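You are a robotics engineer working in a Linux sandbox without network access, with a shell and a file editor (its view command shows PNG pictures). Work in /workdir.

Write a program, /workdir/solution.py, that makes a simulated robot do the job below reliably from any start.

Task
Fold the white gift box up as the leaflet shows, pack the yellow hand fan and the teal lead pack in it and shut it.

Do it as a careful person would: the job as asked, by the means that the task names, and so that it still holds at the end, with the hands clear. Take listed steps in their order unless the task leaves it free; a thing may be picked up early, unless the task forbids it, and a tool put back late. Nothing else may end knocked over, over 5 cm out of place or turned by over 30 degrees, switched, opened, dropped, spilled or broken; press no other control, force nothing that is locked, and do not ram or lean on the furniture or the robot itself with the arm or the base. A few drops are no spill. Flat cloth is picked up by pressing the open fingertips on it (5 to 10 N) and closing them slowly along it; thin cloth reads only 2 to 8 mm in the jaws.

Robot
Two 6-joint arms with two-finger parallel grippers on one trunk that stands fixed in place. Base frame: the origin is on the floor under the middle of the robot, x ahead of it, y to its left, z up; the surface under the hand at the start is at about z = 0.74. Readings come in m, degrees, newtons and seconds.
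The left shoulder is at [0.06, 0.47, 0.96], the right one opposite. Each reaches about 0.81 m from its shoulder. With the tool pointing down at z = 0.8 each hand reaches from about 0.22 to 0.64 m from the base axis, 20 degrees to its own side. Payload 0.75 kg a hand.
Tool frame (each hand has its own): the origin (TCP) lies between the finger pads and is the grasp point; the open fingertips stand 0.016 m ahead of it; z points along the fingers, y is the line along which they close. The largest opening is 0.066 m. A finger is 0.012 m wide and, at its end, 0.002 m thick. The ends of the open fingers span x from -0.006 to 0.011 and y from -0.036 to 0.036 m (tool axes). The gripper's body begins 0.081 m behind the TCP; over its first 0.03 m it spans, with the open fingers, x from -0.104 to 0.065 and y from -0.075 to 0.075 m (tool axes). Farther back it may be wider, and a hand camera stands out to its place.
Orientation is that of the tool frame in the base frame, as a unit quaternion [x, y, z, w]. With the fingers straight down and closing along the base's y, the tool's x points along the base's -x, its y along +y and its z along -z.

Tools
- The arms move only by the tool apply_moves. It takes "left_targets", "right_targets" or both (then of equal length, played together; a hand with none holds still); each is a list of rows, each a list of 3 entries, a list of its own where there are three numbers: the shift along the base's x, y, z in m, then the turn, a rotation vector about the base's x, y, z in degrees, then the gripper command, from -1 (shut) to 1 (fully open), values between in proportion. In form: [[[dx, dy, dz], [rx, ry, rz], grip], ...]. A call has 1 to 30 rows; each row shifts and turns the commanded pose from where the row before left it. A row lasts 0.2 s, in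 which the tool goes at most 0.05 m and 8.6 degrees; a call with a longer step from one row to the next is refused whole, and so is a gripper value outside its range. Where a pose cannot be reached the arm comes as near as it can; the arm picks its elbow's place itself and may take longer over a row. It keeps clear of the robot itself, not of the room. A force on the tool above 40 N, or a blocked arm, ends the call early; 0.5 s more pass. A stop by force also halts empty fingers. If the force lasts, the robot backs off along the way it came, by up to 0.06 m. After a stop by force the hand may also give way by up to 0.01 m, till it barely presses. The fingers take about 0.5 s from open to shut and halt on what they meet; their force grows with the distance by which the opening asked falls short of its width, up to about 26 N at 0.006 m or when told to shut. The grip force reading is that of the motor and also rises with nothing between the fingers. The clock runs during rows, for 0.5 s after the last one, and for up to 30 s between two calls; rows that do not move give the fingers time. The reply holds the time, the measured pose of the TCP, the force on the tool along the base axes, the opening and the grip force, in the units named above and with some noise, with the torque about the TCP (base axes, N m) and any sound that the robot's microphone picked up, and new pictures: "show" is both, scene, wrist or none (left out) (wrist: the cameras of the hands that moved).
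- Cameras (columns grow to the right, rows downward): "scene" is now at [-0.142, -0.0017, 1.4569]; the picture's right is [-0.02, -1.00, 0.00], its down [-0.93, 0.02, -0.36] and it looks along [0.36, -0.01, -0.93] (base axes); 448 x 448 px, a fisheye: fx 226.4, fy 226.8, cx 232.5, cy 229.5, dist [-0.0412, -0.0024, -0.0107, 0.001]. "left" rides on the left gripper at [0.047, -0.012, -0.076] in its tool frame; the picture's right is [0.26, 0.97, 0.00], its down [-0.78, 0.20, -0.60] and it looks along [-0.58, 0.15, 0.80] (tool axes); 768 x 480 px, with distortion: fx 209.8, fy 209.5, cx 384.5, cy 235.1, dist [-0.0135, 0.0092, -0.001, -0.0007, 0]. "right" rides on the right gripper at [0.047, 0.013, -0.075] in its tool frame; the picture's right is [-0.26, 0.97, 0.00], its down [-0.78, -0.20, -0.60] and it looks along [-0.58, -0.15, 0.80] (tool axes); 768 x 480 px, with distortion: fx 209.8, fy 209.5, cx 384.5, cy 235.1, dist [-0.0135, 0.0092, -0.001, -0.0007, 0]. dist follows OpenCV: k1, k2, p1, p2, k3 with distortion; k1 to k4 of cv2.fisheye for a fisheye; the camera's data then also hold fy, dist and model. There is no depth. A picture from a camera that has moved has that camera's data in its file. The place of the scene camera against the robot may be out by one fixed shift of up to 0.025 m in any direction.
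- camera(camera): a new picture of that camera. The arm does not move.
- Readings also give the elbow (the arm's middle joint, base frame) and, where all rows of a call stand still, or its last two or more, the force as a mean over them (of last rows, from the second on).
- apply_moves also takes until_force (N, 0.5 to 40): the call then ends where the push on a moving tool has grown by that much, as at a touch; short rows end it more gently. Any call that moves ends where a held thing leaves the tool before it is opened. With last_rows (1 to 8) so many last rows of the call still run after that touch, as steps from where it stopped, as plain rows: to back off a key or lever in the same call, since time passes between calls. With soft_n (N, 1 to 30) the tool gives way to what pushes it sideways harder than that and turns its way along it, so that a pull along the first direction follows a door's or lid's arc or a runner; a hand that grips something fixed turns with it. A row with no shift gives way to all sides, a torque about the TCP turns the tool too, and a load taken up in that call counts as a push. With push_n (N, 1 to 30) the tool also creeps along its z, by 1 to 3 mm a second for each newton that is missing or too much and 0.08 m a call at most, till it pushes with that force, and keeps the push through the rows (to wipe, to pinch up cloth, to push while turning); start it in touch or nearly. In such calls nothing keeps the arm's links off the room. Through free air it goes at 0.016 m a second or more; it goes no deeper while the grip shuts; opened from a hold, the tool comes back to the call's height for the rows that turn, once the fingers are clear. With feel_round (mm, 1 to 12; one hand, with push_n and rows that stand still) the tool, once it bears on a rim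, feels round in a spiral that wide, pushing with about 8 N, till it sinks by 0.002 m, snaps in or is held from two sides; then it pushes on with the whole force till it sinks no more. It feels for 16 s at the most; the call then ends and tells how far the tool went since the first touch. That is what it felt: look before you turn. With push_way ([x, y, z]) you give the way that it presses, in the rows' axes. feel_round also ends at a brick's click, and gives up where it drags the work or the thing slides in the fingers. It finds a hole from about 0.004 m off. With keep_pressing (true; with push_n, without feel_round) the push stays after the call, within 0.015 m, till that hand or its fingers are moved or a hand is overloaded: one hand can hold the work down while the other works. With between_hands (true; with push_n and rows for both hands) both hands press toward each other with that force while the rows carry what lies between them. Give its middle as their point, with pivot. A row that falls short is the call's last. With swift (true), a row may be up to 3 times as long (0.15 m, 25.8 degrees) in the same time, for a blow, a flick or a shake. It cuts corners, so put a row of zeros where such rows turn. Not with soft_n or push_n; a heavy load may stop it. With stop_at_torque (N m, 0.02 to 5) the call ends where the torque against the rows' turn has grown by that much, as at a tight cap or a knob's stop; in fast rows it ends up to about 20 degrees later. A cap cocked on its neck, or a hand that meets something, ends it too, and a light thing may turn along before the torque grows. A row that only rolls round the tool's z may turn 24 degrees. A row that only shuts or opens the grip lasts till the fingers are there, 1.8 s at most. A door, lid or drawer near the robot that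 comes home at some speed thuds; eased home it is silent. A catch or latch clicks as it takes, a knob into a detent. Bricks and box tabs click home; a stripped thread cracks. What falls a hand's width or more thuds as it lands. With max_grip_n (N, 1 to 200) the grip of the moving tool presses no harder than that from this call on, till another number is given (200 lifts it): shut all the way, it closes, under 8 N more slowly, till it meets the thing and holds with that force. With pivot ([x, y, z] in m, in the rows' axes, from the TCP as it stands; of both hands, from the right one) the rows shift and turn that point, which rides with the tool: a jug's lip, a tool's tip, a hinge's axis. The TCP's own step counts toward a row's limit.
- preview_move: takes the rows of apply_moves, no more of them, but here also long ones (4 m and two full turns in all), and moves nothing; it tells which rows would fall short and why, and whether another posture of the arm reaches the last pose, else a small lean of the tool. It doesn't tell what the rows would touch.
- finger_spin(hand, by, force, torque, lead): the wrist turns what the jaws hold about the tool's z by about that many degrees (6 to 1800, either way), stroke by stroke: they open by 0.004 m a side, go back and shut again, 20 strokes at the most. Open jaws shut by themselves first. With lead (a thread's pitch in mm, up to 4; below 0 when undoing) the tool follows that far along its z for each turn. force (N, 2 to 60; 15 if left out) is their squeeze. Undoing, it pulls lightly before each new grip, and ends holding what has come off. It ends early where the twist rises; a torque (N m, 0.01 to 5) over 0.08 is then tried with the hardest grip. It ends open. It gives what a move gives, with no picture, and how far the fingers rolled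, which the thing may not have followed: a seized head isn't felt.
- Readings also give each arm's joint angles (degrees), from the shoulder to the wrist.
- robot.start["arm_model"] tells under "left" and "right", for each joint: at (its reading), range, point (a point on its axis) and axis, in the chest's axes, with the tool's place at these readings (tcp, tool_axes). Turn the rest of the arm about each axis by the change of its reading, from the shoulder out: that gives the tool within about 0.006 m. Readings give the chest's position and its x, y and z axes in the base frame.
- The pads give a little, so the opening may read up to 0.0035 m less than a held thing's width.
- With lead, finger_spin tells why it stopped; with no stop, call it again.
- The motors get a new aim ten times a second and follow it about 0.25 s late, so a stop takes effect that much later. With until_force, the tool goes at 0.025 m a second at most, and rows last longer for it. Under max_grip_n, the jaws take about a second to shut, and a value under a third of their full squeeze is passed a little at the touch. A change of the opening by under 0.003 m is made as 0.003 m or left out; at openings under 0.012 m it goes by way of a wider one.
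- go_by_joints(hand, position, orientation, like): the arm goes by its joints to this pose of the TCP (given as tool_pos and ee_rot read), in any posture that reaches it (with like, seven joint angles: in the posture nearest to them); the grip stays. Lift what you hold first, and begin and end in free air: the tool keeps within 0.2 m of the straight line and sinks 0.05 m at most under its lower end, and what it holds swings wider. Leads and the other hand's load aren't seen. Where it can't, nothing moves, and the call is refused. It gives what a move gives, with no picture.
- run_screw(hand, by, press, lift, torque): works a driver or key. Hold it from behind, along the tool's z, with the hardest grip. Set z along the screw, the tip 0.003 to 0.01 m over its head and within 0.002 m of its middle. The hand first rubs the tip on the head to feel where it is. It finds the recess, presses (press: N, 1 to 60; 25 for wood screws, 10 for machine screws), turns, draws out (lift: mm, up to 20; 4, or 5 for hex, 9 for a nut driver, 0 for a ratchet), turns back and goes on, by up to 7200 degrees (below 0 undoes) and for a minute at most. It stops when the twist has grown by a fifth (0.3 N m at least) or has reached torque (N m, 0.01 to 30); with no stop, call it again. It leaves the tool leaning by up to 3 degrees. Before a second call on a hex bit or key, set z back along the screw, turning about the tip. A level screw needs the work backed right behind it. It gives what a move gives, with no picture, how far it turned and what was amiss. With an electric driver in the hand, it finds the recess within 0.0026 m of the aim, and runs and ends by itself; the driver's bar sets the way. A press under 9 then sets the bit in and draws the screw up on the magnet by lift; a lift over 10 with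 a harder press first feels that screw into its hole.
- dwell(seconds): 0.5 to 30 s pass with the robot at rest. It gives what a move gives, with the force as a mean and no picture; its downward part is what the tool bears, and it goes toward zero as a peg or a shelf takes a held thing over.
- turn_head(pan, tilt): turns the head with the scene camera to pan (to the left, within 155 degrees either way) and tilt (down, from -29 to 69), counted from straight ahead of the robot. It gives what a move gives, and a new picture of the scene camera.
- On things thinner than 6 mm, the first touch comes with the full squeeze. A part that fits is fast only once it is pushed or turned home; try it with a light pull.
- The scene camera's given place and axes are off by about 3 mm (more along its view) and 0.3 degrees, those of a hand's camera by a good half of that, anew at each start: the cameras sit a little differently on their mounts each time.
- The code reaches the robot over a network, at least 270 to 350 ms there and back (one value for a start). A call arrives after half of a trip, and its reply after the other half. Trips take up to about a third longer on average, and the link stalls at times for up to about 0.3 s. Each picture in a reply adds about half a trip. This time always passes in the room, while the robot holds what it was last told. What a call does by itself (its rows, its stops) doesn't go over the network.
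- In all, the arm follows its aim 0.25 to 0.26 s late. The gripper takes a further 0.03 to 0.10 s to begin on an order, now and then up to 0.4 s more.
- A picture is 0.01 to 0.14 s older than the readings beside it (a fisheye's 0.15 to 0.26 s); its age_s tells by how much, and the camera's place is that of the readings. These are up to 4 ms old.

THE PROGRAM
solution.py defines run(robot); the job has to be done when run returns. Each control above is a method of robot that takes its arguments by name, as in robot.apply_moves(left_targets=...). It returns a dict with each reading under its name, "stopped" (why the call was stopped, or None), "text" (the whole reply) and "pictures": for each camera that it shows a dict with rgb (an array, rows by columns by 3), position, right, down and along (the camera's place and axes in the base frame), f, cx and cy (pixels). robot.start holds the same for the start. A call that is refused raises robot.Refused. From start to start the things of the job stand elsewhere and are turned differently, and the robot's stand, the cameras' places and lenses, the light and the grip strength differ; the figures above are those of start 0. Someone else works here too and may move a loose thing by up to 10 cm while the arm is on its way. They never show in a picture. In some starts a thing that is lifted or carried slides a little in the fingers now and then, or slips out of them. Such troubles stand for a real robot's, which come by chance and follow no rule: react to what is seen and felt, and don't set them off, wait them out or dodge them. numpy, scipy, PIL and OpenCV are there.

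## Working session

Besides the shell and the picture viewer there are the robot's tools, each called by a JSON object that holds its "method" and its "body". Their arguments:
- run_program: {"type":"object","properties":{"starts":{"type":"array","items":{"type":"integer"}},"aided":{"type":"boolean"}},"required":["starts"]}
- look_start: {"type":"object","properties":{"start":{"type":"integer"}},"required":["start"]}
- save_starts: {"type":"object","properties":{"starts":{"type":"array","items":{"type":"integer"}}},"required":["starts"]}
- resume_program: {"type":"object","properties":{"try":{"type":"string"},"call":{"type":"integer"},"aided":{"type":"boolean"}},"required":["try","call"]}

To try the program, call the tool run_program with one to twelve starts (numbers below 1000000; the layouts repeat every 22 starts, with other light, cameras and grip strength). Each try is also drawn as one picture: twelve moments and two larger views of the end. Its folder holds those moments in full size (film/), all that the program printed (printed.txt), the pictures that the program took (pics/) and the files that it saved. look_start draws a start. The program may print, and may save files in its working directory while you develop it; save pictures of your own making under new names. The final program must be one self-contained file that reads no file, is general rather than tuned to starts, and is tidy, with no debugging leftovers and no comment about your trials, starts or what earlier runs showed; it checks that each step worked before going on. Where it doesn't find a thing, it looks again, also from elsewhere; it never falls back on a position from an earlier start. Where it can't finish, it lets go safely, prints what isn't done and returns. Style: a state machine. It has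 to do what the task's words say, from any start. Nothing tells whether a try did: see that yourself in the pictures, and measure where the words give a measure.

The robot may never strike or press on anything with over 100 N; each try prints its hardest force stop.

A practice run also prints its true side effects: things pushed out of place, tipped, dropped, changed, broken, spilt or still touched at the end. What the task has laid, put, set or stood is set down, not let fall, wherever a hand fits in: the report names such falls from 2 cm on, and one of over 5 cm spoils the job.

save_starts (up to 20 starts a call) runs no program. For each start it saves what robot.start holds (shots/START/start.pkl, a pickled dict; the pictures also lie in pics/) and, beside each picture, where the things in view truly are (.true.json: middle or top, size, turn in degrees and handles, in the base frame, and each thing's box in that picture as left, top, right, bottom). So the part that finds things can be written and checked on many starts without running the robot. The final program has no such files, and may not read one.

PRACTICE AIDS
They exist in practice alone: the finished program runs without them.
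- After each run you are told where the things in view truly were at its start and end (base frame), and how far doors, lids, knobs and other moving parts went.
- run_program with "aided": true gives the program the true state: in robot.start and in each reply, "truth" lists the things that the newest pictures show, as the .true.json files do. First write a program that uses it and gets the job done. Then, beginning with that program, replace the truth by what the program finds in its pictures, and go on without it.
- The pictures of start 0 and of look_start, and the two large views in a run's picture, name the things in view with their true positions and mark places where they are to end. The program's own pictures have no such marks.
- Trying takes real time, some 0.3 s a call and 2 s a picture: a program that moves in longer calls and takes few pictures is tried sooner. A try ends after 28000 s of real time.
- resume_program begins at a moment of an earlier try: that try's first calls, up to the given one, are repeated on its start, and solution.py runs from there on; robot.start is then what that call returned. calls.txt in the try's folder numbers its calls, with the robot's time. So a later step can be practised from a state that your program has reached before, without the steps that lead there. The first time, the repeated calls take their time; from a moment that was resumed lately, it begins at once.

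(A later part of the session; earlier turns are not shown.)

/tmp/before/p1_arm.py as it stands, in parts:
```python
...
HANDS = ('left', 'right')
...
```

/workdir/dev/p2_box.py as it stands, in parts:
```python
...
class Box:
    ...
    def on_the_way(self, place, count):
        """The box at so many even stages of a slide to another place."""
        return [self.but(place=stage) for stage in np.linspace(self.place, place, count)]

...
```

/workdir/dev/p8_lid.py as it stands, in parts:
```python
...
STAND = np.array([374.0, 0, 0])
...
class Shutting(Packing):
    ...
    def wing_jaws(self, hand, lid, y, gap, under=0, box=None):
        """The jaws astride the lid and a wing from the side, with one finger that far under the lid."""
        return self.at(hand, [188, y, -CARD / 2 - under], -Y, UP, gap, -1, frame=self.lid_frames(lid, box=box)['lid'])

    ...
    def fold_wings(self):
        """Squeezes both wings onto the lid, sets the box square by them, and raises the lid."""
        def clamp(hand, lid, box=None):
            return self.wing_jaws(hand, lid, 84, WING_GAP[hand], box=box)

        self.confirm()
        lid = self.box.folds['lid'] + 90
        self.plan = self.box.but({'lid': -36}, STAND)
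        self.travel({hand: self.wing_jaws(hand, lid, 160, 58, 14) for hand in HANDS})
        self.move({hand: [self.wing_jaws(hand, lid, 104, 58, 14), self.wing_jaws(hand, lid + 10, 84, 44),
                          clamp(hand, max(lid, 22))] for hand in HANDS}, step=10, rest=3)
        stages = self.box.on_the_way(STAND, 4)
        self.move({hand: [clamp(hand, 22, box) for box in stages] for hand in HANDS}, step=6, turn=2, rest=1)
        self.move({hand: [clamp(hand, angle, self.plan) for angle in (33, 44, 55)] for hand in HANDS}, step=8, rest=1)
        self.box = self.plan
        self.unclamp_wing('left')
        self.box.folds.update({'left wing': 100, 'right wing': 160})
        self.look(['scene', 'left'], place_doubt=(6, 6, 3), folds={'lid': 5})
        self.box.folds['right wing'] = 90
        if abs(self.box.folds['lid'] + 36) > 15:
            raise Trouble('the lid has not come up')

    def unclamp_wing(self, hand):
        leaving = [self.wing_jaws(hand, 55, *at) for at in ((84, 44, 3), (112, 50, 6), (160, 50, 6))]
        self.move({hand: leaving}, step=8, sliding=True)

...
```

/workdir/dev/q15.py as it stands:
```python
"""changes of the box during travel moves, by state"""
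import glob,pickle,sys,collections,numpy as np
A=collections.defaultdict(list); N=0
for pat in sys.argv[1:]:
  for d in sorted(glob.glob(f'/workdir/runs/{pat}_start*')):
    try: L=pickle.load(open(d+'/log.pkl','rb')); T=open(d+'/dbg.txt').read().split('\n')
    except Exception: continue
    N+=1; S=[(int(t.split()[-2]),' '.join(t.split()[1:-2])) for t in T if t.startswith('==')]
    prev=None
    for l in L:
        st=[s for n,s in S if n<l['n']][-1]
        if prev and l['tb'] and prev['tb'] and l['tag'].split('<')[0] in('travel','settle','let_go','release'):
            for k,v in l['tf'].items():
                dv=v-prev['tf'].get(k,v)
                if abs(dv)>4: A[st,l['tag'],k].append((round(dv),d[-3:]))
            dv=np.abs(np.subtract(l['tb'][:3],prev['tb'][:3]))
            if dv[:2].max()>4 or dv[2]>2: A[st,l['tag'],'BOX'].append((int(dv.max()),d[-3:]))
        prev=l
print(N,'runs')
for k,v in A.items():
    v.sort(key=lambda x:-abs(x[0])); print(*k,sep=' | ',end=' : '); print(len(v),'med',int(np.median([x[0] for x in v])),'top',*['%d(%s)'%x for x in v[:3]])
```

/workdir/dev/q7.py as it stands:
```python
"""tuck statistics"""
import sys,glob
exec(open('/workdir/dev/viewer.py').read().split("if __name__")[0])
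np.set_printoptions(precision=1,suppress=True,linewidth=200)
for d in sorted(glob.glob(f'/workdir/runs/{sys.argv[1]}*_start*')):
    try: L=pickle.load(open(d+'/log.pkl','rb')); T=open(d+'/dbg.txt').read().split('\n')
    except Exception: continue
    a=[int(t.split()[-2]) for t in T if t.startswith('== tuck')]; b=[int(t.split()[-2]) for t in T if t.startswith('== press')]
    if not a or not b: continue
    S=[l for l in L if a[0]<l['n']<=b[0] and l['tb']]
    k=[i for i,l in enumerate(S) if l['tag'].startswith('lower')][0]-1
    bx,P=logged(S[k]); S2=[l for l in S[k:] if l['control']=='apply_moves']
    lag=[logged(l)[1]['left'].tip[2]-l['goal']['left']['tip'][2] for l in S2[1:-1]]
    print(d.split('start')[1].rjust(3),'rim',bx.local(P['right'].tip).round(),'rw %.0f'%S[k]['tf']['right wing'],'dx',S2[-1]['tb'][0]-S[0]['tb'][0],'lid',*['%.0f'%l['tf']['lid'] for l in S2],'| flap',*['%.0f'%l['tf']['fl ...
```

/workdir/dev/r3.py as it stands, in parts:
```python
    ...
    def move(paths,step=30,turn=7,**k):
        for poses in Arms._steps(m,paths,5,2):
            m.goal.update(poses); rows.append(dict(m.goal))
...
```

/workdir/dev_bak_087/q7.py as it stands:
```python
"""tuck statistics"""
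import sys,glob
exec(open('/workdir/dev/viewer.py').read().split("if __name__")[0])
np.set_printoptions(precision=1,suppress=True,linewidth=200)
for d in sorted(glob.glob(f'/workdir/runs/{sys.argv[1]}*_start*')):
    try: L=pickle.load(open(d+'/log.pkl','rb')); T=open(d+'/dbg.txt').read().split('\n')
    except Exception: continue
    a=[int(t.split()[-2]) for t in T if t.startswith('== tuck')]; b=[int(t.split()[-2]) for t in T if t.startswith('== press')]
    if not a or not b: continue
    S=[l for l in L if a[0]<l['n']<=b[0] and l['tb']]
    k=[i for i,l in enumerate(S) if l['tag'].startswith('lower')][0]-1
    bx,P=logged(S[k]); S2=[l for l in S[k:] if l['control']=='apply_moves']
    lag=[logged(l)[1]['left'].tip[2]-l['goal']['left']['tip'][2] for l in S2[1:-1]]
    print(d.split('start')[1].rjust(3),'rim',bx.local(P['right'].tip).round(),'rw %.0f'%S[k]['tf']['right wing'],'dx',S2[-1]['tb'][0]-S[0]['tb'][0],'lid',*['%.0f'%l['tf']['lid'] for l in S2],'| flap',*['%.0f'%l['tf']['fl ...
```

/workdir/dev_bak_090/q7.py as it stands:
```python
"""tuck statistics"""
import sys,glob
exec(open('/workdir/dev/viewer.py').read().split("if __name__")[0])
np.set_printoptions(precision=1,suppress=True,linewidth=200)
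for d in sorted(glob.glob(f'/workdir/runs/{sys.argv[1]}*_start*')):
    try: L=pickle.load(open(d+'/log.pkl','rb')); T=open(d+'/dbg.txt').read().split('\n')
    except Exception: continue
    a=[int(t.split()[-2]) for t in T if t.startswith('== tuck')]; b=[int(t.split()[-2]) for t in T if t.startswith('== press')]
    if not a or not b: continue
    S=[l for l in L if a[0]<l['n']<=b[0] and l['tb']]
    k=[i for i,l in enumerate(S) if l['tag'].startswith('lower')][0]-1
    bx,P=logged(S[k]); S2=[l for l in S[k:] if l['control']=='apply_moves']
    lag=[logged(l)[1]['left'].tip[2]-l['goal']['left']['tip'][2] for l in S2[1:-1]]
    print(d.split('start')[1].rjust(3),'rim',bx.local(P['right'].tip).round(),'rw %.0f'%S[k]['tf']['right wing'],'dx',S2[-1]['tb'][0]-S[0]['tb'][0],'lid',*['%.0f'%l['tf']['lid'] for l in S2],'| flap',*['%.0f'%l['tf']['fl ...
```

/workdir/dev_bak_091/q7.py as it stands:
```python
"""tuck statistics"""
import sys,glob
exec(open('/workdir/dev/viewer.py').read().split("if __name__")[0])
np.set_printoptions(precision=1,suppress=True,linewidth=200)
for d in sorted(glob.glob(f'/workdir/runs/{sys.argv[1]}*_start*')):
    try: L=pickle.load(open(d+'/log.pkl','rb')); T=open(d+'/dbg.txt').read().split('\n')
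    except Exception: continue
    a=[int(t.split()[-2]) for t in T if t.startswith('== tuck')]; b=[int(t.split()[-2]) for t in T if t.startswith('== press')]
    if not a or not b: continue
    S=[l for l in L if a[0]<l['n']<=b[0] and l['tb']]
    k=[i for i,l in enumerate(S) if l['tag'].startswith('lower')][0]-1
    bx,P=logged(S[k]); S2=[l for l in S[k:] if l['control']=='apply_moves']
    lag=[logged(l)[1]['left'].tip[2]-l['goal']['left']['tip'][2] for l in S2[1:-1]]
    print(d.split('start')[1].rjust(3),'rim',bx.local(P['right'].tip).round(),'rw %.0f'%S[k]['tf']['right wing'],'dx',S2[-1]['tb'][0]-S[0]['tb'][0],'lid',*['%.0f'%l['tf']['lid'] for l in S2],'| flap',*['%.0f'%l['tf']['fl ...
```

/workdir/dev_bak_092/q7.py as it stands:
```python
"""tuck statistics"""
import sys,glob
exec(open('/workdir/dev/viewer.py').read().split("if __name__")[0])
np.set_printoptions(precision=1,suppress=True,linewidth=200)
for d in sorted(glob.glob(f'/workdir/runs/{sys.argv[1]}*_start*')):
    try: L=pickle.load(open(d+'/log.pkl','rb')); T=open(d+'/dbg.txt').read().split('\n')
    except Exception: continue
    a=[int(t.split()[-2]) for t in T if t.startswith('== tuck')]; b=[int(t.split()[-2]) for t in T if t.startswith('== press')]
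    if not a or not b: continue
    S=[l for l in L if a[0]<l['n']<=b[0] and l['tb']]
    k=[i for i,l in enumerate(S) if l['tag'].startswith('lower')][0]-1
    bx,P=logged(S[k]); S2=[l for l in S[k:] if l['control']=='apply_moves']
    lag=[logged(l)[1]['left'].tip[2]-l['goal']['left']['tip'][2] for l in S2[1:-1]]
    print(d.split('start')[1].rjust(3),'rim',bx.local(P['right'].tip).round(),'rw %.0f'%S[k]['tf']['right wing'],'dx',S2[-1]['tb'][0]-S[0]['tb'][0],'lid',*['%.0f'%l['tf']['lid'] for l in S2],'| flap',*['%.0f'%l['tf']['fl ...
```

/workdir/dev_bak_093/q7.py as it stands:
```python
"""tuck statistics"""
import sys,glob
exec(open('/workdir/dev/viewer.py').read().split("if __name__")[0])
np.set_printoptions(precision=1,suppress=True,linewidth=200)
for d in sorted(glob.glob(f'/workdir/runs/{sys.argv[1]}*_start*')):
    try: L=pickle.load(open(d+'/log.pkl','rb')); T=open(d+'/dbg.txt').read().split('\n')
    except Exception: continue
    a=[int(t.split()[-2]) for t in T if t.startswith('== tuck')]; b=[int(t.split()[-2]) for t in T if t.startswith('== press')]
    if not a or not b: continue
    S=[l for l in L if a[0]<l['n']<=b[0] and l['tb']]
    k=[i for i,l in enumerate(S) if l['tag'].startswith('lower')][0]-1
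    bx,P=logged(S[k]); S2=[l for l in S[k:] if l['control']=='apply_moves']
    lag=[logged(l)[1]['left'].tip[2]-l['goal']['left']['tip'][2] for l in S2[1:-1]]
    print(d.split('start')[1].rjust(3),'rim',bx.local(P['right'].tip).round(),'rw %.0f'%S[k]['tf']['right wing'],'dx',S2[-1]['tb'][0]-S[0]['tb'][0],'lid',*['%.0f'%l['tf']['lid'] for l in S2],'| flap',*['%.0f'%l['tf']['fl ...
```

```bash
cd /workdir; cat dev/dbg.py; cat dev/b1.py; cat mk mr
```

```text
import pickle,time,traceback,sys,base64
np.set_printoptions(precision=1,suppress=True,linewidth=200)
def short(n): return n if ' ' not in n else ''.join(w[0] for w in n.split())
TN={'back wall':'back','front wall':'front','lid':'lid','tuck flap':'flap'}
for _h in HANDS:
    for a,b in(('front ear','front ear'),('back ear','back ear'),('lid wing','wing'),('outer wall','outer'),('wall top','top'),('inner wall','inner')): TN[_h+' '+a]=_h+' '+b
def caller():
    f=sys._getframe(2); n=[]
    while f and len(n)<2:
        if f.f_code.co_name[0]not in'_<' and f.f_code.co_name not in('move','call','view','body','run','run_path','act','go_aside','inspect','roof_angles','lies_still','pinches'): n.append(f.f_code.co_name[:10])
        f=f.f_back
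    return '<'.join(n)
OUT=[]; M=[]
def log(*a): OUT.append(' '.join(map(str,a)))
Plain=Job; _ft=find_thing; _print=print
def find_thing(t,v,*a,**k):
    q,p=_ft(t,v,*a,**k); m=M[0]; tr=[x for k,x in m.tt.items() if t.name.split()[-1] in k]
    log('  . seen',t.name,v.name,'%.2f'%q,p,'err %s'%(p[:2]-m.gauge[:2]-np.array(tr[0]['centre'][:2])*1000) if tr and p is not None else ''); return q,p
def print(*a): log('>>',*a); _print(*a)
class Job(Plain):
    KEEP=('aim','lean','trim','clicks','latched','near','far','creased','tf','tb','tt','gauge')
    def __init__(s,robot):
        s.n0=0; s.log=[]; s.tag=''; s.tf={}; s.tb=None; s.last={}; s.tt={}; s.gauge=np.zeros(3); M[:]=[s]; s.hook=None
        Plain.__init__(s,robot); s.t0=time.time(); s.truth(robot.start)
        if 'STATE' in globals(): s.restore(*STATE[min(STATE,key=lambda t:abs(t-robot.start['time_s']))])
        body(s)
    @property
    def n(s): return s.n0+len(s.log)
    def truth(s,r):
        for t in r.get('truth') or []:
            n=t['name'].replace('white gift box','').strip(); s.tt[n]=t
            if 'now' in t: s.tf[TN.get(n,n)]=t['now']
            if n=='': s.tb=(round(t['centre'][0]*1000),round(t['centre'][1]*1000),t['yaw']+90,t.get('tilt'))
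    def changes(s):
        now={short(k):round(v) for k,v in s.tf.items()}; now['box']=s.tb
        for n,t in s.tt.items():
            if 'fan' in n or 'pack' in n: now[n.split()[-1]]=tuple(round(c*1000) for c in t['centre'])+(round(t['yaw']),round(t.get('tilt') or 0))
        d={k:v for k,v in now.items() if (s.last.get(k) is None or np.abs(np.array(v[:5],float)-s.last[k]).max()>1.5 if k in('box','fan','pack') else abs(v-s.last.get(k,0))>1)}; s.last.update(d)
        return ' '.join('%s=%s'%kv for kv in sorted(d.items())).replace(', ',',')
    def call(s,control,**a):
        s.tag=caller()
        if s.hook: s.hook(s,control,a)
        r=Plain.call(s,control,**a); s.truth(r)
        s.log.append(dict(tag=s.tag,control=control,r=r,goal={h:vars(g) for h,g in s.goal.items()},error=dict(s.sight.error),tf=dict(s.tf),tb=s.tb,tt=dict(s.tt),n=s.n+1,gauge=s.gauge,state=pickle.dumps(s.state())))
        snd=[l for l in r['text'].split('\n') if 'sound' in l or 'click' in l or 'hear' in l or 'reach' in l]
        if snd or r['stopped']: log('  !!',s.n,r['stopped'],snd)
        return r
    def move(s,paths,**k):
        Plain.move(s,paths,**k); c=s.changes() if s.tb else ''; t=''
        for h in paths:
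            if s.box is None: break
            p=s.pose(h); e=(p.tip-s.goal[h].tip)@s.mirror(h)
            if 'travel' not in s.tag or np.abs(e).max()>6: t+=' %s e%s'%(h[0],e.round().astype(int))+(' w%.1f'%p.gap if s.goal[h].gap<10 and p.gap>.3 else '')
        if t or c: log('#%d'%s.n,s.tag+t,'|',c)
    def pinches(s,h):
        ok=Plain.pinches(s,h)
        if not ok: log('  . MISSED',caller())
        return ok
    def roof_angles(s):
        r=Plain.roof_angles(s); log('  . roof %.0f %.0f'%r); return r
    def tell(s,what):
        b=s.box
        if s.log: s.log[-1]['state']=pickle.dumps(s.state())
        log('  '+what,s.n,'t%.0f'%s.reply['time_s'],b.place.round(),'err %s'%(b.place-s.gauge-s.tb[:3]) if s.tb else '',' '.join('%s=%.0f'%(short(f),a)+('/%.0f'%s.tf[f] if f in s.tf else '') for f,a in b.folds.items() if abs(a)>5 and f not in s.latched))
    def fit(s,views,box,*a,**k):
        n=Plain.fit(s,views,box,*a,**k); s.fits=getattr(s,'fits',[])[-2:]+[(n,box,views)]; return n
    def look(s,*a,**k): Plain.look(s,*a,**k); s.tell('look(%d)'%s.fits[-1][0])
    def inspect(s,cameras,*a,**k):
        s.fits=[]; Plain.inspect(s,cameras,*a,**k); O=Outlines(s.fits[0][2])
        s.tell('insp(%s)'%' '.join('%d+%d%s'%(n,O.score(b),'*'*(b is s.box)) for n,b,_ in s.fits))
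    def state(s):
        d={k:getattr(s,k) for k in s.KEEP}
        d.update(goal={h:vars(g) for h,g in s.goal.items()},error=s.sight.error,box=s.box and vars(s.box),plan=s.plan and vars(s.plan),same=s.box is s.plan,places={t.name:p for t,p in s.places.items()}); return d
    def restore(s,blob,n):
        d=pickle.loads(base64.b64decode(blob)); s.n0=n
        s.goal={h:Pose(**g) for h,g in d['goal'].items()}; s.sight.error=d['error']; s.box=Box(**d['box']); s.plan=s.box if d.get('same',1) else Box(**d['plan'])
        vars(s).update({k:d[k] for k in s.KEEP if k in d}); s.places={t:d['places'][t.name] for t in THINGS if d['places'].get(t.name) is not None}; s.changes()
        if 'latched' not in d: s.latched={f for f,a in s.box.folds.items() if a==90 and f not in('lid','flap') and 'wing' not in f}
    def done(s):
        if s.log: s.log[-1]['state']=pickle.dumps(s.state())
        pickle.dump(s.log,open('log.pkl','wb')); open('dbg.txt','w').write('\n'.join(OUT)+'\n'); _print('n%d'%s.n,'real %.0f'%(time.time()-s.t0),s.tb,'lid=%.0f'%s.tf.get('lid',0))
_fit=Sight.fit
def fit_logged(s,*a,**k):
    n=_fit(s,*a,**k)
    if k.get('learn'):
        m=M[0]; m.gauge=a[1].place-m.tb[:3] if m.tb else m.gauge; log('  survey',n,a[1].place,'gauge',m.gauge)
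    return n
Sight.fit=fit_logged
def wrap_state(name,action):
    def act(job):
        job.now=name; log('==',name,job.n,'t%.0f'%job.reply['time_s'])
        if job.log: job.log[-1]['state']=pickle.dumps(job.state())
        return action(job)
    return act
for _k,(_a,*_r) in list(STATES.items()): STATES[_k]=(wrap_state(_k,_a),*_r)
def begin(state,until=None):
    STATES['find the box']=(lambda job:state,None,None)
    if until: STATES[until]=(STATES[until][0],None,STATES[until][2])
_run=run
def run(robot):
    try: _run(robot)
    except Exception: print(traceback.format_exc().strip().split('\n')[-1][:200],[f.name+':%d'%f.lineno for f in traceback.extract_tb(sys.exc_info()[2])][1:])
    finally: M[0].done()
def body(m): pass
#!/bin/bash
cd /workdir/dev; python3 - "$@" <<'P'
import sys
open('../solution.py','w').write('\n\n\n'.join(open(f).read().strip('\n') for f in sys.argv[1:])+'\n')
P
python3 -m py_compile ../solution.py
#!/bin/bash
# mr BODY [RUN CALL] : build with the debug harness, optionally from a saved moment
cd /workdir/dev; ST=""
if [ -n "$2" ]; then python3 state.py $2 $3; ST=st.py; fi
../mk p[1-9]*_*.py $ST dbg.py $1.py
```

```bash
cd /workdir; sed -n 234,312p runs/097_start212/dbg.txt | cut -c1-170; echo; sed -n 243,270p runs/097_start218/dbg.txt | cut -c1-170; python3 dev/q7.py 097
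```

```text
== fold the wings in 285 t642
  insp(198+13402* 197+13401) 288 t644 [370. -10.   9.] err [ 0.  -0.5 -0.5] lid=-84/-83 lw=97/89 rw=90/81
#291 fold_wings l e[1 1 1] w5.3 r e[ 0  4 -1] w9.5 | box=(369,-7,10.0,0) fan=(377,-18,785,100,11) lid=-68 lw=172 pack=(366,49,753,12,0) rw=158
  !! 292 stopped in row 8 (left hand): the held thing left the tool; the commanded pose is now the measured one []
  !! 294 stopped (left hand): the held thing left the tool; the commanded pose is now the measured one []
>> Trouble in "fold the wings in": stopped in row 8 (left hand): the held thing left the tool; the commanded pose is now the measured one.
#297 back_off<take_stock l e[0 0 0] r e[0 0 0] | box=(373,2,1.0,0) fan=(380,-11,785,91,11) lid=-75 lw=148 pack=(379,58,753,3,0) rw=133
#298 back_off<take_stock l e[ 1 -2  2] r e[-1 -1 -1] | lw=103 rw=90
#299 travel<back_off | back=90
  insp(452+20097* 452+20093 450+20093) 302 t672 [374.   2.   2.] err [-1.  -0.6 -0. ] lid=-74/-74 lw=99/103 rw=89/90
== return to the lid 302 t672
== fold the wings in 302 t672
  insp(186+13545* 185+13548) 305 t678 [374.   2.   2.] err [-0.8 -0.8 -0.1] lid=-74/-74 lw=107/103 rw=95/90
#308 fold_wings l e[0 0 0] w5.9 r e[ 2  3 -1] w8.0 | box=(373,5,2.0,0) fan=(379,-7,785,91,11) lid=-68 lw=172 pack=(378,61,753,4,0) rw=164
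#309 fold_wings l e[ 0  0 -1] w5.9 r e[ 2  2 -1] w8.0 | box=(373,4,0.0,0) fan=(378,-9,785,89,11) pack=(379,59,753,2,0)
#310 fold_wings l e[0 1 0] w5.9 r e[2 1 1] w8.0 | lid=-37
#311 unclamp_wi<fold_wings l e[-1  0  1] | lw=104
  look(384) 313 t697 [375.   5.   0.] err [-0.2  1.3  0.3] lid=-35/-37 lw=100/104 rw=160/164
== swing the lid over 313 t697
#314 swing_lid l e[0 0 1] | 
#315 swing_lid l e[ 0 -1 -3] w1.0 | 
#316 unclamp_wi<swing_lid r e[ 1 -1  1] | rw=96
#317 hold_rim<swing_lid r e[1 0 0] | 
#318 hold_rim<swing_lid r e[-3  3 -4] | box=(370,4,2.0,1) fan=(375,-9,788,91,12) flap=5 lid=-42 pack=(374,60,757,4,1)
#319 swing_lid l e[-1 -3  0] w1.0 | fan=(376,-10,786,90,12) flap=18 lid=-22 pack=(376,59,755,3,1) ri=90
#320 swing_lid l e[-3 -3  0] w1.0 | box=(372,2,1.0,0) flap=47 lid=-4 pack=(377,58,753,3,0)
#321 swing_lid l e[-3 -3  0] w1.0 | flap=75 lid=8
#322 swing_lid l e[-4 -3  0] w1.0 | flap=99 lid=17
#323 swing_lid l e[-4 -3  0] w1.0 | flap=75 lid=9
#324 swing_lid l e[-3 -3 -1] w1.0 | flap=59 lid=2 rt=92
#325 swing_lid l e[-1  0 -1] | fan=(376,-12,787,90,12) flap=51 pack=(376,57,755,3,1) ri=86 rt=95
== tuck the flap in 325 t727
  look(402) 328 t727 [371.  -1.   1.] err [-2.5 -2.2 -0.3] lid=-9/-9 flap=51/51 lw=100/103 rw=90/96
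#329 tuck_flap l e[ 0  0 14] | lid=-9 ri=84 rt=97
#330 settle<tuck_flap l e[ 1  0 -3] | 
#331 tuck_flap l e[-1  0  3] | 
#332 tuck_flap l e[-2  1  2] | lid=0
#333 tuck_flap l e[-1  0  3] | lid=10
#334 tuck_flap l e[-1  0  3] | flap=57 lid=19
#335 tuck_flap l e[-1  0  2] | flap=68 lid=26
#336 tuck_flap l e[ 1  1 -2] | flap=87 lid=29
#337 tuck_flap l e[ 6  5 -3] | flap=107
#338 squeeze_ro<tuck_flap l e[ 6  6 -5] | flap=113 pack=(378,56,756,3,1)
  . roof 118 114
#339 squeeze_ro<tuck_flap l e[ 6  6 -5] | box=(372,0,0.0,1)
  . roof 118 115
#340 squeeze_ro<tuck_flap l e[ 6  6 -5] | 
  . roof 118 115
#341 squeeze_ro<tuck_flap l e[ 7  6 -5] | 
  . roof 118 115
  . roof 118 115
#342 tuck_flap l e[ 0  0 -1] | 
  . roof 119 115
#343 lower_roof<tuck_flap l e[0 0 2] | lid=33
  . roof 122 115
#344 lower_roof<tuck_flap l e[1 0 2] | lid=37
  . roof 126 115
#345 lower_roof<tuck_flap l e[1 0 3] | lid=41
  . roof 130 115
#346 lower_roof<tuck_flap l e[2 0 7] | lid=43
  . roof 132 116
#347 lower_roof<tuck_flap l e[ 4  0 13] | box=(375,-1,-1.0,1) fan=(379,-14,786,88,11) pack=(381,55,754,1,1)
  . roof 132 118
#348 tuck_flap r e[ 0 -1 -1] | 
  . roof 132 118
#349 lower_roof<tuck_flap l e[ 6 -2 17] | lid=45
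  . roof 133 120
>> Trouble in "tuck the flap in": the lid is stuck.
#352 back_off<take_stock l e[-2 -1  0] r e[0 0 0] | flap=107
#353 back_off<take_stock l e[ 0 -1  1] r e[ 0 -2 -1] | flap=69 lid=17
#354 travel<back_off | lid=12
  insp(406+9876 292+13313 569+17027*) 357 t776 [376.  -2.  -1.] err [-0.8 -0.7  0.3] lid=11/12 flap=54/68 lw=103/103 rw=91/96
== return to the lid 357 t776
== swing the lid over 358 t782
#359 swing_lid l e[0 1 0] | 
#360 swing_lid l e[ 2 -1  2] w1.0 | flap=57 lid=8
#361 hold_rim<swing_lid r e[ 1  3 -1] | 
#362 settle<hold_rim r e[ 1  3 -1] | 
#363 hold_rim<swing_lid r e[-3  4 -3] | 

== fold the wings in 284 t680
  insp(195+12676* 195+12677) 287 t682 [393.   2.   1.] err [ 0.2 -0.8 -0.1] lid=-83/-82 lw=92/81 rw=96/90
  !! 289 stopped in row 14 (left hand): the held thing left the tool; the commanded pose is now the measured one []
>> Trouble in "fold the wings in": stopped in row 14 (left hand): the held thing left the tool; the commanded pose is now the measured one.
#294 back_off<take_stock l e[0 0 1] r e[-1  1 -2] | lid=-76 lw=142 rw=142
#295 back_off<take_stock l e[ 0 -1  3] r e[-1  0 -1] | lw=102 pack=(401,60,753,3,0) rw=97
  insp(445+18703 456+18719* 455+18719) 299 t708 [393.   3.   1.] err [ 0.6 -0.8  0. ] lid=-75/-75 lw=100/102 rw=100/97
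== return to the lid 299 t708
== fold the wings in 299 t708
#300 travel<confirm | back=91
  insp(192+12776* 193+12779) 302 t713 [393.   4.   1.] err [ 0.7 -0.6 -0. ] lid=-74/-75 lw=101/102 rw=100/97
  !! 304 stopped in row 15 (left hand): the held thing left the tool; the commanded pose is now the measured one []
>> Trouble in "fold the wings in": stopped in row 15 (left hand): the held thing left the tool; the commanded pose is now the measured one.
#309 back_off<take_stock l e[ 0  0 -1] r e[0 0 0] | box=(394,10,1.0,0) fan=(396,12,786,90,11) lw=148 pack=(398,62,753,3,0) rw=139
#310 back_off<take_stock l e[ 1 -1 -1] r e[ 0 -1  0] | lw=104 rw=98
  insp(447+18927 460+18929* 459+18929) 314 t739 [391.   4.   0.] err [ 0.7 -1.6  0.4] lid=-76/-77 lw=105/104 rw=102/98
== return to the lid 314 t739
== fold the wings in 314 t739
  insp(194+12769* 194+12769) 317 t744 [391.   5.   0.] err [ 0.8 -1.6  0.3] lid=-76/-77 lw=104/104 rw=102/98
#319 fold_wings l e[1 1 0] w5.4 r e[ 1  1 -2] w8.6 | fan=(395,10,786,91,11) lid=-70 lw=172 pack=(396,61,753,3,0) rw=166
#320 fold_wings l e[3 1 2] w5.0 r e[3 1 0] w9.0 | box=(381,4,1.0,0) fan=(382,5,786,91,11) lid=-68 pack=(383,56,753,4,0) rw=164
#321 fold_wings l e[3 2 1] w5.0 r e[ 3  0 -1] w9.0 | lid=-37
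#322 unclamp_wi<fold_wings l e[ 1 -1  1] | lw=104
  look(382) 324 t765 [376.  -1.   1.] err [-0.1 -0.7 -0. ] lid=-35/-37 lw=100/104 rw=160/165
== swing the lid over 324 t765
#325 swing_lid l e[ 1 -1  3] | 
#326 settle<swing_lid l e[0 0 0] | 
#327 swing_lid l e[ 1  0 -2] w0.7 | box=(379,3,0.0,0) fan=(380,5,787,90,11) pack=(381,56,753,3,0)
206 rim [ -46. -107.   77.] rw 97 dx 5 lid 34 38 42 47 51 55 62 63 63 68 | flap 113 113 113 113 113 113 113 113 112 105 | lag 2 4 3 3 4 1 -1 -1 | stops 1
207 rim [ -50. -107.   76.] rw 98 dx 0 lid 37 39 43 47 51 56 62 63 66 | flap 110 108 108 109 110 112 113 113 106 | lag 6 7 7 7 6 2 1 | stops 0
212 rim [ -47. -109.   77.] rw 96 dx 14 lid 30 33 37 41 43 44 44 45 44 17 12 12 12 8 7 7 7 -21 -7 6 15 6 0 0 0 0 0 0 4 14 20 23 25 26 27 28 28 28 32 36 41 46 51 60 67 66 66 68 | flap 113 113 113 113 113 113 113 113 107 69 68 68 68 57 56 56 56 53 53 79 101 78 62 62 62 62 62 62 62 66 76 92 109 113 113 113 113 113 113 113 113 113 113 113 113 111 111 105 | lag 2 2 3 7 13 12 16 0 1 1 -0 0 2 3 3 2 3 3 0 -1 2 2 1 22 1 -1 4 4 3 2 -2 -3 -3 -4 -4 -4 -1 3 4 4 4 4 0 0 -1 -2 | stops 1
213 rim [ -49. -107.   77.] rw 99 dx 9 lid 34 35 39 40 45 48 53 60 66 65 68 | flap 113 113 113 113 113 113 113 113 113 110 105 | lag 3 6 4 5 7 6 3 2 1 | stops 1
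214 rim [ -49. -109.   77.] rw 95 dx 6 lid 31 35 39 44 48 53 58 64 63 68 | flap 113 113 113 113 113 113 113 113 113 105 | lag 2 3 3 3 3 2 2 0 | stops 0
215 rim [ -47. -111.   80.] rw 96 dx 2 lid 38 44 48 52 57 61 71 68 67 70 | flap 113 113 113 113 113 113 112 111 110 104 | lag 1 2 2 3 3 -3 -0 -0 | stops 1
216 rim [ -47. -109.   78.] rw 95 dx 6 lid 36 38 42 48 53 58 64 64 67 | flap 113 113 113 113 113 113 113 113 106 | lag 3 3 3 2 3 2 -1 | stops 0
217 rim [ -50. -111.   79.] rw 98 dx 6 lid 34 35 38 43 48 52 56 62 67 65 70 | flap 113 113 113 113 113 113 113 113 113 112 105 | lag 5 7 7 7 4 3 3 2 1 | stops 1
218 rim [ -47. -107.   76.] rw 98 dx 9 lid 34 38 42 46 51 59 62 66 65 69 | flap 113 113 113 113 113 109 112 113 108 105 | lag 4 5 5 6 5 -0 0 -2 | stops 1
219 rim [ -44. -107.   78.] rw 98 dx 4 lid 35 40 43 47 52 56 63 64 69 | flap 113 113 113 113 113 113 113 113 105 | lag 3 4 4 5 5 2 2 | stops 0
220 rim [ -44. -109.   76.] rw 95 dx 5 lid 32 37 41 46 50 55 62 61 60 65 | flap 113 113 113 113 113 113 112 112 112 106 | lag 2 2 3 3 3 -0 0 0 | stops 1
221 rim [ -49. -109.   77.] rw 100 dx 16 lid 29 31 35 39 44 48 57 65 65 65 70 | flap 113 113 113 113 113 113 113 108 107 106 105 | lag 4 6 6 6 7 2 -0 1 1 | stops 1
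```

```bash
cd /workdir; sed -n 312,375p runs/097_start212/dbg.txt | grep -v "roof 1" | cut -c1-150; python3 dev/q15.py 097 | cut -c1-200
```

```text
#363 hold_rim<swing_lid r e[-3  4 -3] | 
#364 swing_lid l e[-1 -1  2] w1.0 | flap=53 lid=-21
#365 swing_lid l e[ 0 -2  2] w1.0 | lid=-7
#366 swing_lid l e[-1 -2  1] w1.0 | flap=79 lid=6
#367 swing_lid l e[-2 -2 -1] w1.0 | flap=101 lid=15
#368 swing_lid l e[ 0 -1  1] w1.0 | flap=78 lid=6
#369 swing_lid l e[ 0 -1  2] w1.0 | flap=62 lid=0
#370 swing_lid l e[0 0 1] | 
== tuck the flap in 370 t809
  look(380) 373 t809 [375.  -2.  -1.] err [-2.4 -0.5  0.1] flap=51/62 lw=103/103 rw=91/96
#374 tuck_flap l e[ 0 -1 21] | 
#375 settle<tuck_flap l e[ 1 -1  1] | 
#376 tuck_flap l e[0 0 0] | 
#377 tuck_flap l e[-1  0  5] | 
#378 tuck_flap l e[ 0 -1  4] | lid=4
#379 tuck_flap l e[-1  0  3] | flap=66 lid=14
#380 tuck_flap l e[2 1 3] | flap=76 lid=20
#381 tuck_flap l e[ 3  2 -2] | flap=92 lid=23
#382 tuck_flap l e[ 7  7 -3] | flap=109 lid=25
#383 squeeze_ro<tuck_flap l e[ 8  7 -4] | flap=113
#384 squeeze_ro<tuck_flap l e[ 8  7 -4] | lid=27
#385 squeeze_ro<tuck_flap l e[ 8  7 -4] | 
#386 squeeze_ro<tuck_flap l e[ 8  7 -4] | 
#387 tuck_flap l e[0 0 0] | 
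#388 lower_roof<tuck_flap l e[1 0 3] | lid=32
#389 lower_roof<tuck_flap l e[1 0 4] | back=88 lid=36
#390 lower_roof<tuck_flap l e[2 0 4] | lid=41
#391 lower_roof<tuck_flap l e[2 0 4] | lid=46
#392 lower_roof<tuck_flap l e[2 0 4] | lid=51
#393 lower_roof<tuck_flap l e[2 0 1] | back=86 lid=60
#394 lower_roof<tuck_flap l e[ 0 -1  1] | box=(377,-2,-2.0,0) fan=(381,-15,785,88,11) lid=67 pack=(384,53,753,1,0)
  !! 395 stopped in row 6 (left hand): the held thing left the tool; the commanded pose is now the measured one []
#398 tuck_flap r e[ 0 -2  0] | back=89 box=(385,-2,-5.0,0) fan=(389,-16,785,84,11) flap=111 pack=(396,53,753,-3,0)
#399 tuck_flap l e[-4 -1  2] | back=91 flap=105 lt=87
== press the lid shut 399 t855
#400 press_lid l e[-3  0 -2] | flap=101 lid=77
#401 press_lid l e[-3  1 -2] | flap=94 lid=86
#402 press_lid l e[-2  4 -5] | flap=88 lid=91
#403 press_lid l e[-3  4 -6] | 
#405 press_lid l e[0 0 2] | 
  insp(318+6067* 319+6066 317+6040) 408 t871 [386.  -3.  -5.] err [-1.2 -1.   0.3] lid=79/91 flap=90/88 lw=103/103 rw=91/96
>> Done: the box is folded, packed and shut.
12 runs
fold the back wall | travel<crease_bac | right wing : 8 med -7 top -10(206) -9(207) -9(218)
fold the back wall | travel<scoop | left wing : 1 med -46 top -46(207)
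fold the back wall | travel<scoop | right wing : 1 med -45 top -45(212)
fold the back wall | travel<crease_bac | left back ear : 7 med 5 top 6(212) 6(214) 6(217)
fold the back wall | travel<crease_bac | right back ear : 8 med 5 top 6(212) 6(214) 6(217)
tuck the flap in | travel<back_off | lid : 1 med -5 top -5(212)
fold the front wall | travel<scoop | front : 1 med -12 top -12(213)
centre the flat box | travel<scoop | right wing : 1 med -47 top -47(216)
```

```bash
cd /workdir; cat dev/p7_pack.py; cat dev/p2_box.py | head -50
```

```text
# ---------------------------------------------------------------- packing

GRIPPER_CORNERS = np.array([(x, s * y, -z) for s in (1, -1) for x, y, z in (
    (-104, 22, 104), (65, 22, 88), (-33, 75, 94), (28, 75, 94), (-32, 56, 66), (32, 56, 66))])
LOW, HIGH = 18, 102     # how high a thing is carried over the table, and over the box's walls


def strain(hand, pose):
    """How ill a pose suits the arm: a wrist straight or near its stop, a stretched elbow, a hand near the trunk."""
    q = pose.joints(hand)
    if q is None:
        return 1000
    corners = pose.tip + GRIPPER_CORNERS @ pose.axes.T
    room = np.hypot(np.maximum(corners[:, 0] - TRUNK_X, 0), np.maximum(corners[:, 2] - TRUNK_Z, 0)).min()
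    return abs(q[5]) / 10 + 5 * np.maximum([2 * (abs(q[5]) - 160), 45 - q[2], 18 - q[4], 2 * (26 - room)], 0).sum()


class Grip:
    """A hand's way to hold a thing that lies at `place`: which way round (1 or -1), and leaning how far outward."""

    def __init__(self, hand, thing, place, flip, away):
        self.hand, self.thing, self.place, self.away = hand, thing, place, away
        self.axes = to_matrix(rot_z(-place[2]) @ Y * away) @ tool_axes(lean(0, -10), Y * flip)
        self.tip = thing.grip + 25 * abs(self.axes[2, 1]) * UP

    def pose(self, place, gap=0, rise=0, cant=(0, 0, 0)):
        R = rot_z(place[2])
        return Pose([place[0], place[1], TABLE + rise] + R @ self.tip, R @ to_matrix(cant) @ self.axes, gap)


def best_grip(thing, place, goals, cant):
    """Of the ways to hold a thing and the goals to set it down at, those that suit the arm best."""
    def awkwardness(way):
        grip, goal = way
        return 3 * grip.away + strain(hand, grip.pose(grip.place)) + strain(hand, grip.pose(goal, cant=cant))

    hand = 'left' if place[1] > 0 else 'right'
    grips = [Grip(hand, thing, place + [0, 0, turn], flip, away)
             for turn in thing.yaws for flip in (1, -1) for away in (0, 12, 22)]
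    return min(((grip, goal) for grip in grips for goal in goals), key=awkwardness)


class Packing(Folding):

    def __init__(self, robot):
        super().__init__(robot)
        self.places = {}    # where each thing was last seen or put
        self.load = None    # the grip on the thing that is carried

    def seek(self, thing):
        """Where a thing lies, as the cameras see it from one place or another."""
        for x, y, spin in ((330, 380, 0), (380, 160, 0), (460, 480, 45), (330, 300, 90)):
            self.travel({hand: lookout(hand, x, y * s, 230, spin) for hand, s in SIDE.items()})
            quality, place = max((find_thing(thing, self.view(camera)) for camera in CAMERAS), key=lambda find: find[0])
            if quality > 0.45:
                return place
        raise Trouble(f'the {thing.name} is nowhere to be seen')

    def locate(self, thing):
        if thing not in self.places:
            self.places[thing] = self.seek(thing)
        return self.places[thing]

    def lies_still(self, grip, slack):
        """Has the hand's camera find the thing, and tells whether it lies where the grip expects it."""
        thing = grip.thing
        quality, seen = find_thing(thing, self.view(grip.hand), grip.place, self.inside(grip.place))
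        if quality < 0.25:
            self.places.pop(thing, None)
            return False
        turn = thing.turn(grip.place, seen)
        shift = np.linalg.norm(seen[:2] - grip.place[:2])
        self.places[thing] = grip.place = np.array([*seen[:2], grip.place[2] + turn])
        return shift < slack and abs(turn) < slack

    def take(self, thing, goals, cant=(0, 0, 0)):
        """Picks a thing up so that it can be set down at one of the goals. Gives the grip and that goal."""
        for _ in range(8):
            grip, goal = best_grip(thing, self.locate(thing), goals, cant)
            hand, above = grip.hand, grip.pose(grip.place, OPEN, 62)
            if self.goal[OTHER[hand]].shift_to(above) < 120:
                self.go_aside(OTHER[hand])
            if self.goal[hand].shift_to(above) > 45 or self.goal[hand].turn_to(above) > 25:
                self.travel({hand: above})
            else:
                self.move({hand: above}, rest=2)
            if not self.lies_still(grip, 7):
                continue
            self.move({hand: grip.pose(grip.place, OPEN, 45)})
            self.settle(hand)
            if not self.lies_still(grip, 6):
                continue
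            room = 16 if self.inside(grip.place) else 26
            self.move({hand: [grip.pose(grip.place, gap) for gap in (thing.width + room, 0)]}, step=12, rest=4)
            if self.holds(grip):
                self.load = grip
                del self.places[thing]
                return grip, goal
            self.move({hand: [grip.pose(grip.place, OPEN, rise) for rise in (0, 0, 62)]}, step=15)
        raise Trouble(f'the {thing.name} could not be picked up')

    def holds(self, grip):
        return abs(self.gap(grip.hand) / grip.thing.width - 1) < 0.19

    def bear(self, grip, path, **options):
        """Moves a held thing, and makes sure that it is still in the jaws."""
        self.move({grip.hand: path}, **options)
        if not self.holds(grip):
            raise Trouble(f'the {grip.thing.name} has slipped out of the jaws')

    def fetch(self, grip, goal, rise=LOW):
        """Carries a thing level over the table, turning it the way that the wrist can go."""
        hand, place = grip.hand, grip.place
        before, after = (within_reach(hand, grip.pose(at)).joints(hand) for at in (place, goal))
        if before is None or after is None:
            raise Trouble('a pose is out of reach')
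        turn, turned = wrap(goal[2] - place[2]), SIDE[hand] * (after - before) @ [-1, 0, 0, 0, 0, 1]
        end = [*goal[:2], place[2] + turn + 360 * round((turned - turn) / 360)]
        self.bear(grip, within_reach(hand, grip.pose(place, 0, rise)), step=8)
        stages = np.linspace(place, end, 7)[1:]
        self.bear(grip, [within_reach(hand, grip.pose(stage, 0, rise)) for stage in stages], step=25)

    def lower(self, grip, pose):
        """Lowers a thing till it is borne, which is short of the pose if it has slid. Gives the pose reached."""
        for rise in (11, 5, 0):
            self.bear(grip, pose.but(rise * UP), step=5, rest=1)
            early = self.pose(grip.hand).tip[2] - self.goal[grip.hand].tip[2]
            if early > 2.5:
                return pose.but((rise + early) * UP)
        return pose

    def release(self, grip, pose):
        """Opens the jaws a little, and draws them back along the fingers and up."""
        pose = pose.but(gap=self.gap(grip.hand) + 10)
        self.move({grip.hand: pose}, rest=2)
        self.load = None
        back = pose.but(-35 * pose.axes[:, 2])
        self.move({grip.hand: [back, within_reach(grip.hand, back.but(65 * UP))]}, step=15, rest=1)

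    def put_down(self, grip, place):
        self.settle(grip.hand)
        self.release(grip, self.lower(grip, grip.pose(place, 0, 1)))
        self.places[grip.thing] = place

    def in_the_way(self, thing):
        """Whether a thing lies where the hands will work, or where the blank passes on its way to the middle."""
        place = self.locate(thing)
        points = np.vstack(thing.solids(place))
        swept = any((np.abs(box.local(points)[:, :2]) < [80, 295]).all(1).any()
                    for box in self.box.on_the_way(MIDDLE, 6))
        return swept or np.abs(points[:, 1]).min() < thing.clear or place[0] < TRUNK_X + 130

    def clear_table(self):
        for thing in filter(self.in_the_way, THINGS):
            y = np.sign(self.places[thing][1]) * (thing.clear + 55)
            grip, goal = self.take(thing, [np.array([420, y, yaw]) for yaw in (0, 180)])
            self.fetch(grip, goal)
            self.put_down(grip, goal)

    def in_box(self, x, y, yaw):
        return np.array([*self.box.point(x, y, 0)[:2], self.box.place[2] + yaw])

    def inside(self, place, margin=0):
        return (np.abs(self.box.local([*place[:2], TABLE])[:2]) < np.add([HALF_W, HALF_L], margin)).all()

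    def seen_inside(self, thing):
        """Looks down into the box, and tells whether the thing is there."""
        x, y, yaw = self.box.place
        self.travel({'left': within_reach('left', lookout('left', x, y + 100, 190, 90 - yaw))})
        quality, place = find_thing(thing, self.view('left'), self.box.place, boxed=True)
        self.go_aside('left')
        if quality > 0.3 and self.inside(place):
            self.places[thing] = place
        return thing in self.places

    def bedded(self, thing):
        """Whether the thing lies about where it belongs in the box, and clear of the flap's way."""
        bed, place = self.in_box(*thing.bed), self.places[thing]
        room = self.box.local(np.vstack(thing.solids(place)))[:, 0].min() + HALF_W
        return np.linalg.norm(place[:2] - bed[:2]) < thing.leeway and abs(thing.turn(bed, place)) < 25 and room > 2

    def lay(self, thing):
        """Takes a thing from wherever it lies, and sets it down on its bed in the box."""
        grip, _ = self.take(thing, [self.in_box(*thing.bed)], thing.cant)
        hand = grip.hand
        self.inspect([OTHER[hand]])
        bed, beside = self.in_box(*thing.bed), self.in_box(0, 260 * SIDE[hand], thing.bed[2])

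        def at(place, rise):
            return grip.pose(place, 0, rise + CARD + thing.prop, thing.cant)

        if self.inside(grip.place, (400, 90)):
            self.fetch(grip, bed, HIGH)
        else:
            self.fetch(grip, beside)
            self.bear(grip, at(beside, HIGH), step=35)
        self.bear(grip, within_reach(hand, at(bed, HIGH)), step=35)
        self.settle(hand)
        self.bear(grip, [at(bed, 40), at(bed, 18)], step=12, rest=1)
        pose = self.lower(grip, at(bed, 0))
        if thing.nudge:
            pose = pose.but(self.box.axes @ X * thing.nudge)
            self.bear(grip, pose, step=4, rest=2)
        self.release(grip, pose)
        self.confirm()

    def pack(self, thing):
        """Lays a thing in the box, a second time if it lies badly. One that has slipped onto its bed is left there."""
        for _ in range(2):
            if thing not in self.places and self.seen_inside(thing) and self.bedded(thing):
                return
            self.lay(thing)
        if not self.seen_inside(thing):
            raise Trouble(f'the {thing.name} is not in the box')
# ---------------------------------------------------------------- the box
# Box frame: origin under the middle of the floor, x toward the lid, y to the left.

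CARD = 1.5
HALF_W, HALF_L, HEIGHT = 53.5, 118.2, 75.0


def _panels():
    """name -> (parent, point on the hinge, way the flat panel runs from the hinge, outline)."""
    def both(half):
        return half + [(x, -y) for x, y in half[::-1]]

    ear = [(126.5, 116), (124.5, 139), (112.5, 164), (58, 164), (55.3, 160), (55.3, 116)]
    wing = [(229, 110), (204, 175.5), (175, 175.5), (158, 165), (146, 152), (136, 137), (131, 123), (129.5, 110)]
    panels = {
        'floor': (None, (0, 0), (0, 0), both([(-53.5, 118.2), (53.5, 118.2)])),
        'front': ('floor', (-53.5, 0), (-1, 0), both([(-128.5, 116), (-53.5, 116)])),
        'back': ('floor', (53.5, 0), (1, 0), both([(53.5, 116), (128.5, 116)])),
        'lid': ('back', (128.5, 0), (1, 0), both([(128.5, 110), (233, 110)])),
        'flap': ('lid', (233, 0), (1, 0), both([(233, 106.5), (281, 106.5), (296, 100), (302.5, 85)])),
    }
    for hand, s in SIDE.items():
        for name, parent, y, outline in (
                ('front ear', 'front', 116, [(-x, y) for x, y in ear]),
                ('back ear', 'back', 116, ear),
                ('wing', 'lid', 110, wing),
                ('outer', 'floor', 118.2, [(-54, 118.2), (-54, 193.3), (54, 193.3), (54, 118.2)]),
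                ('top', hand + ' outer', 193.3, [(-51.5, 193.3), (-51.5, 198), (51.5, 198), (51.5, 193.3)]),
                ('inner', hand + ' top', 198, [(-51, 198), (-48.5, 271.5), (48.5, 271.5), (51, 198)])):
            panels[hand + ' ' + name] = (parent, (0, s * y), (0, s), [(x, s * y) for x, y in outline])
    return {name: (parent, np.array([*hinge, 0.0]), np.array([*out, 0.0]), np.array(outline, float))
            for name, (parent, hinge, out, outline) in panels.items()}


PANELS = _panels()
NAMES = list(PANELS)
FOLDS = NAMES[1:]


def _edge_samples():
    """Points along the panels' edges: panel number, place and outward direction."""
    rows = []
    for i, (*_, outline) in enumerate(PANELS.values()):
        for a, b in zip(outline, np.roll(outline, -1, axis=0)):
            length = np.linalg.norm(b - a)
            normal = unit([b[1] - a[1], a[0] - b[0]])
            normal *= np.sign(normal @ (a - outline.mean(0)))
            if length < 10:
                continue
            for t in np.arange(3, length - 2, 5) / length:
```

```bash
cd /workdir; cp -r dev dev_bak_097 2>/dev/null; python3 - <<'P'
p='dev/p8_lid.py'; s=open(p).read()
old=s[s.index("        self.move({hand: [self.wing_jaws(hand, lid, 104, 58, 14)"):s.index("        self.box = self.plan\n        self.unclamp_wing('left')")]
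new='''        move = partial(self.move, sliding=True)
        move({hand: [self.wing_jaws(hand, lid, 104, 58, 14), self.wing_jaws(hand, lid + 10, 84, 44),
                     clamp(hand, max(lid, 22))] for hand in HANDS}, step=10, rest=3)
        stages = self.box.on_the_way(STAND, 4)
        move({hand: [clamp(hand, 22, box) for box in stages] for hand in HANDS}, step=6, turn=2, rest=1)
        move({hand: [clamp(hand, angle, self.plan) for angle in (33, 44, 55)] for hand in HANDS}, step=8, rest=1)
'''
s=s.replace(old,new); open(p,'w').write(s)
P
sed -n 52,76p dev/p8_lid.py; ./mr b1; du -sh dev_bak_097 runs; df -h . | tail -1
```

```text
            x, _, z = tip - hinge
            return atan2(z, x) % 360 + atan2(2.7, np.hypot(x, z))

        pose = self.pose('left')
        tips = [self.box.local(pose.tip + s * pose.axes[:, 1] * pose.gap / 2) for s in (1, -1)]
        front, rear = sorted(tips, key=lambda tip: tip[0])
        lid = touching(LID_HINGE, rear)
        return lid, touching(arc(LID_HINGE, X, lid, LID), front) - lid

    def fold_wings(self):
        """Squeezes both wings onto the lid, sets the box square by them, and raises the lid."""
        def clamp(hand, lid, box=None):
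            return self.wing_jaws(hand, lid, 84, WING_GAP[hand], box=box)

        self.confirm()
        lid = self.box.folds['lid'] + 90
        self.plan = self.box.but({'lid': -36}, STAND)
        self.travel({hand: self.wing_jaws(hand, lid, 160, 58, 14) for hand in HANDS})
        move = partial(self.move, sliding=True)
        move({hand: [self.wing_jaws(hand, lid, 104, 58, 14), self.wing_jaws(hand, lid + 10, 84, 44),
                     clamp(hand, max(lid, 22))] for hand in HANDS}, step=10, rest=3)
        stages = self.box.on_the_way(STAND, 4)
        move({hand: [clamp(hand, 22, box) for box in stages] for hand in HANDS}, step=6, turn=2, rest=1)
        move({hand: [clamp(hand, angle, self.plan) for angle in (33, 44, 55)] for hand in HANDS}, step=8, rest=1)
        self.box = self.plan
552K	dev_bak_097
20G	runs
/dev/vda        252G   22G   60G  27% /
```

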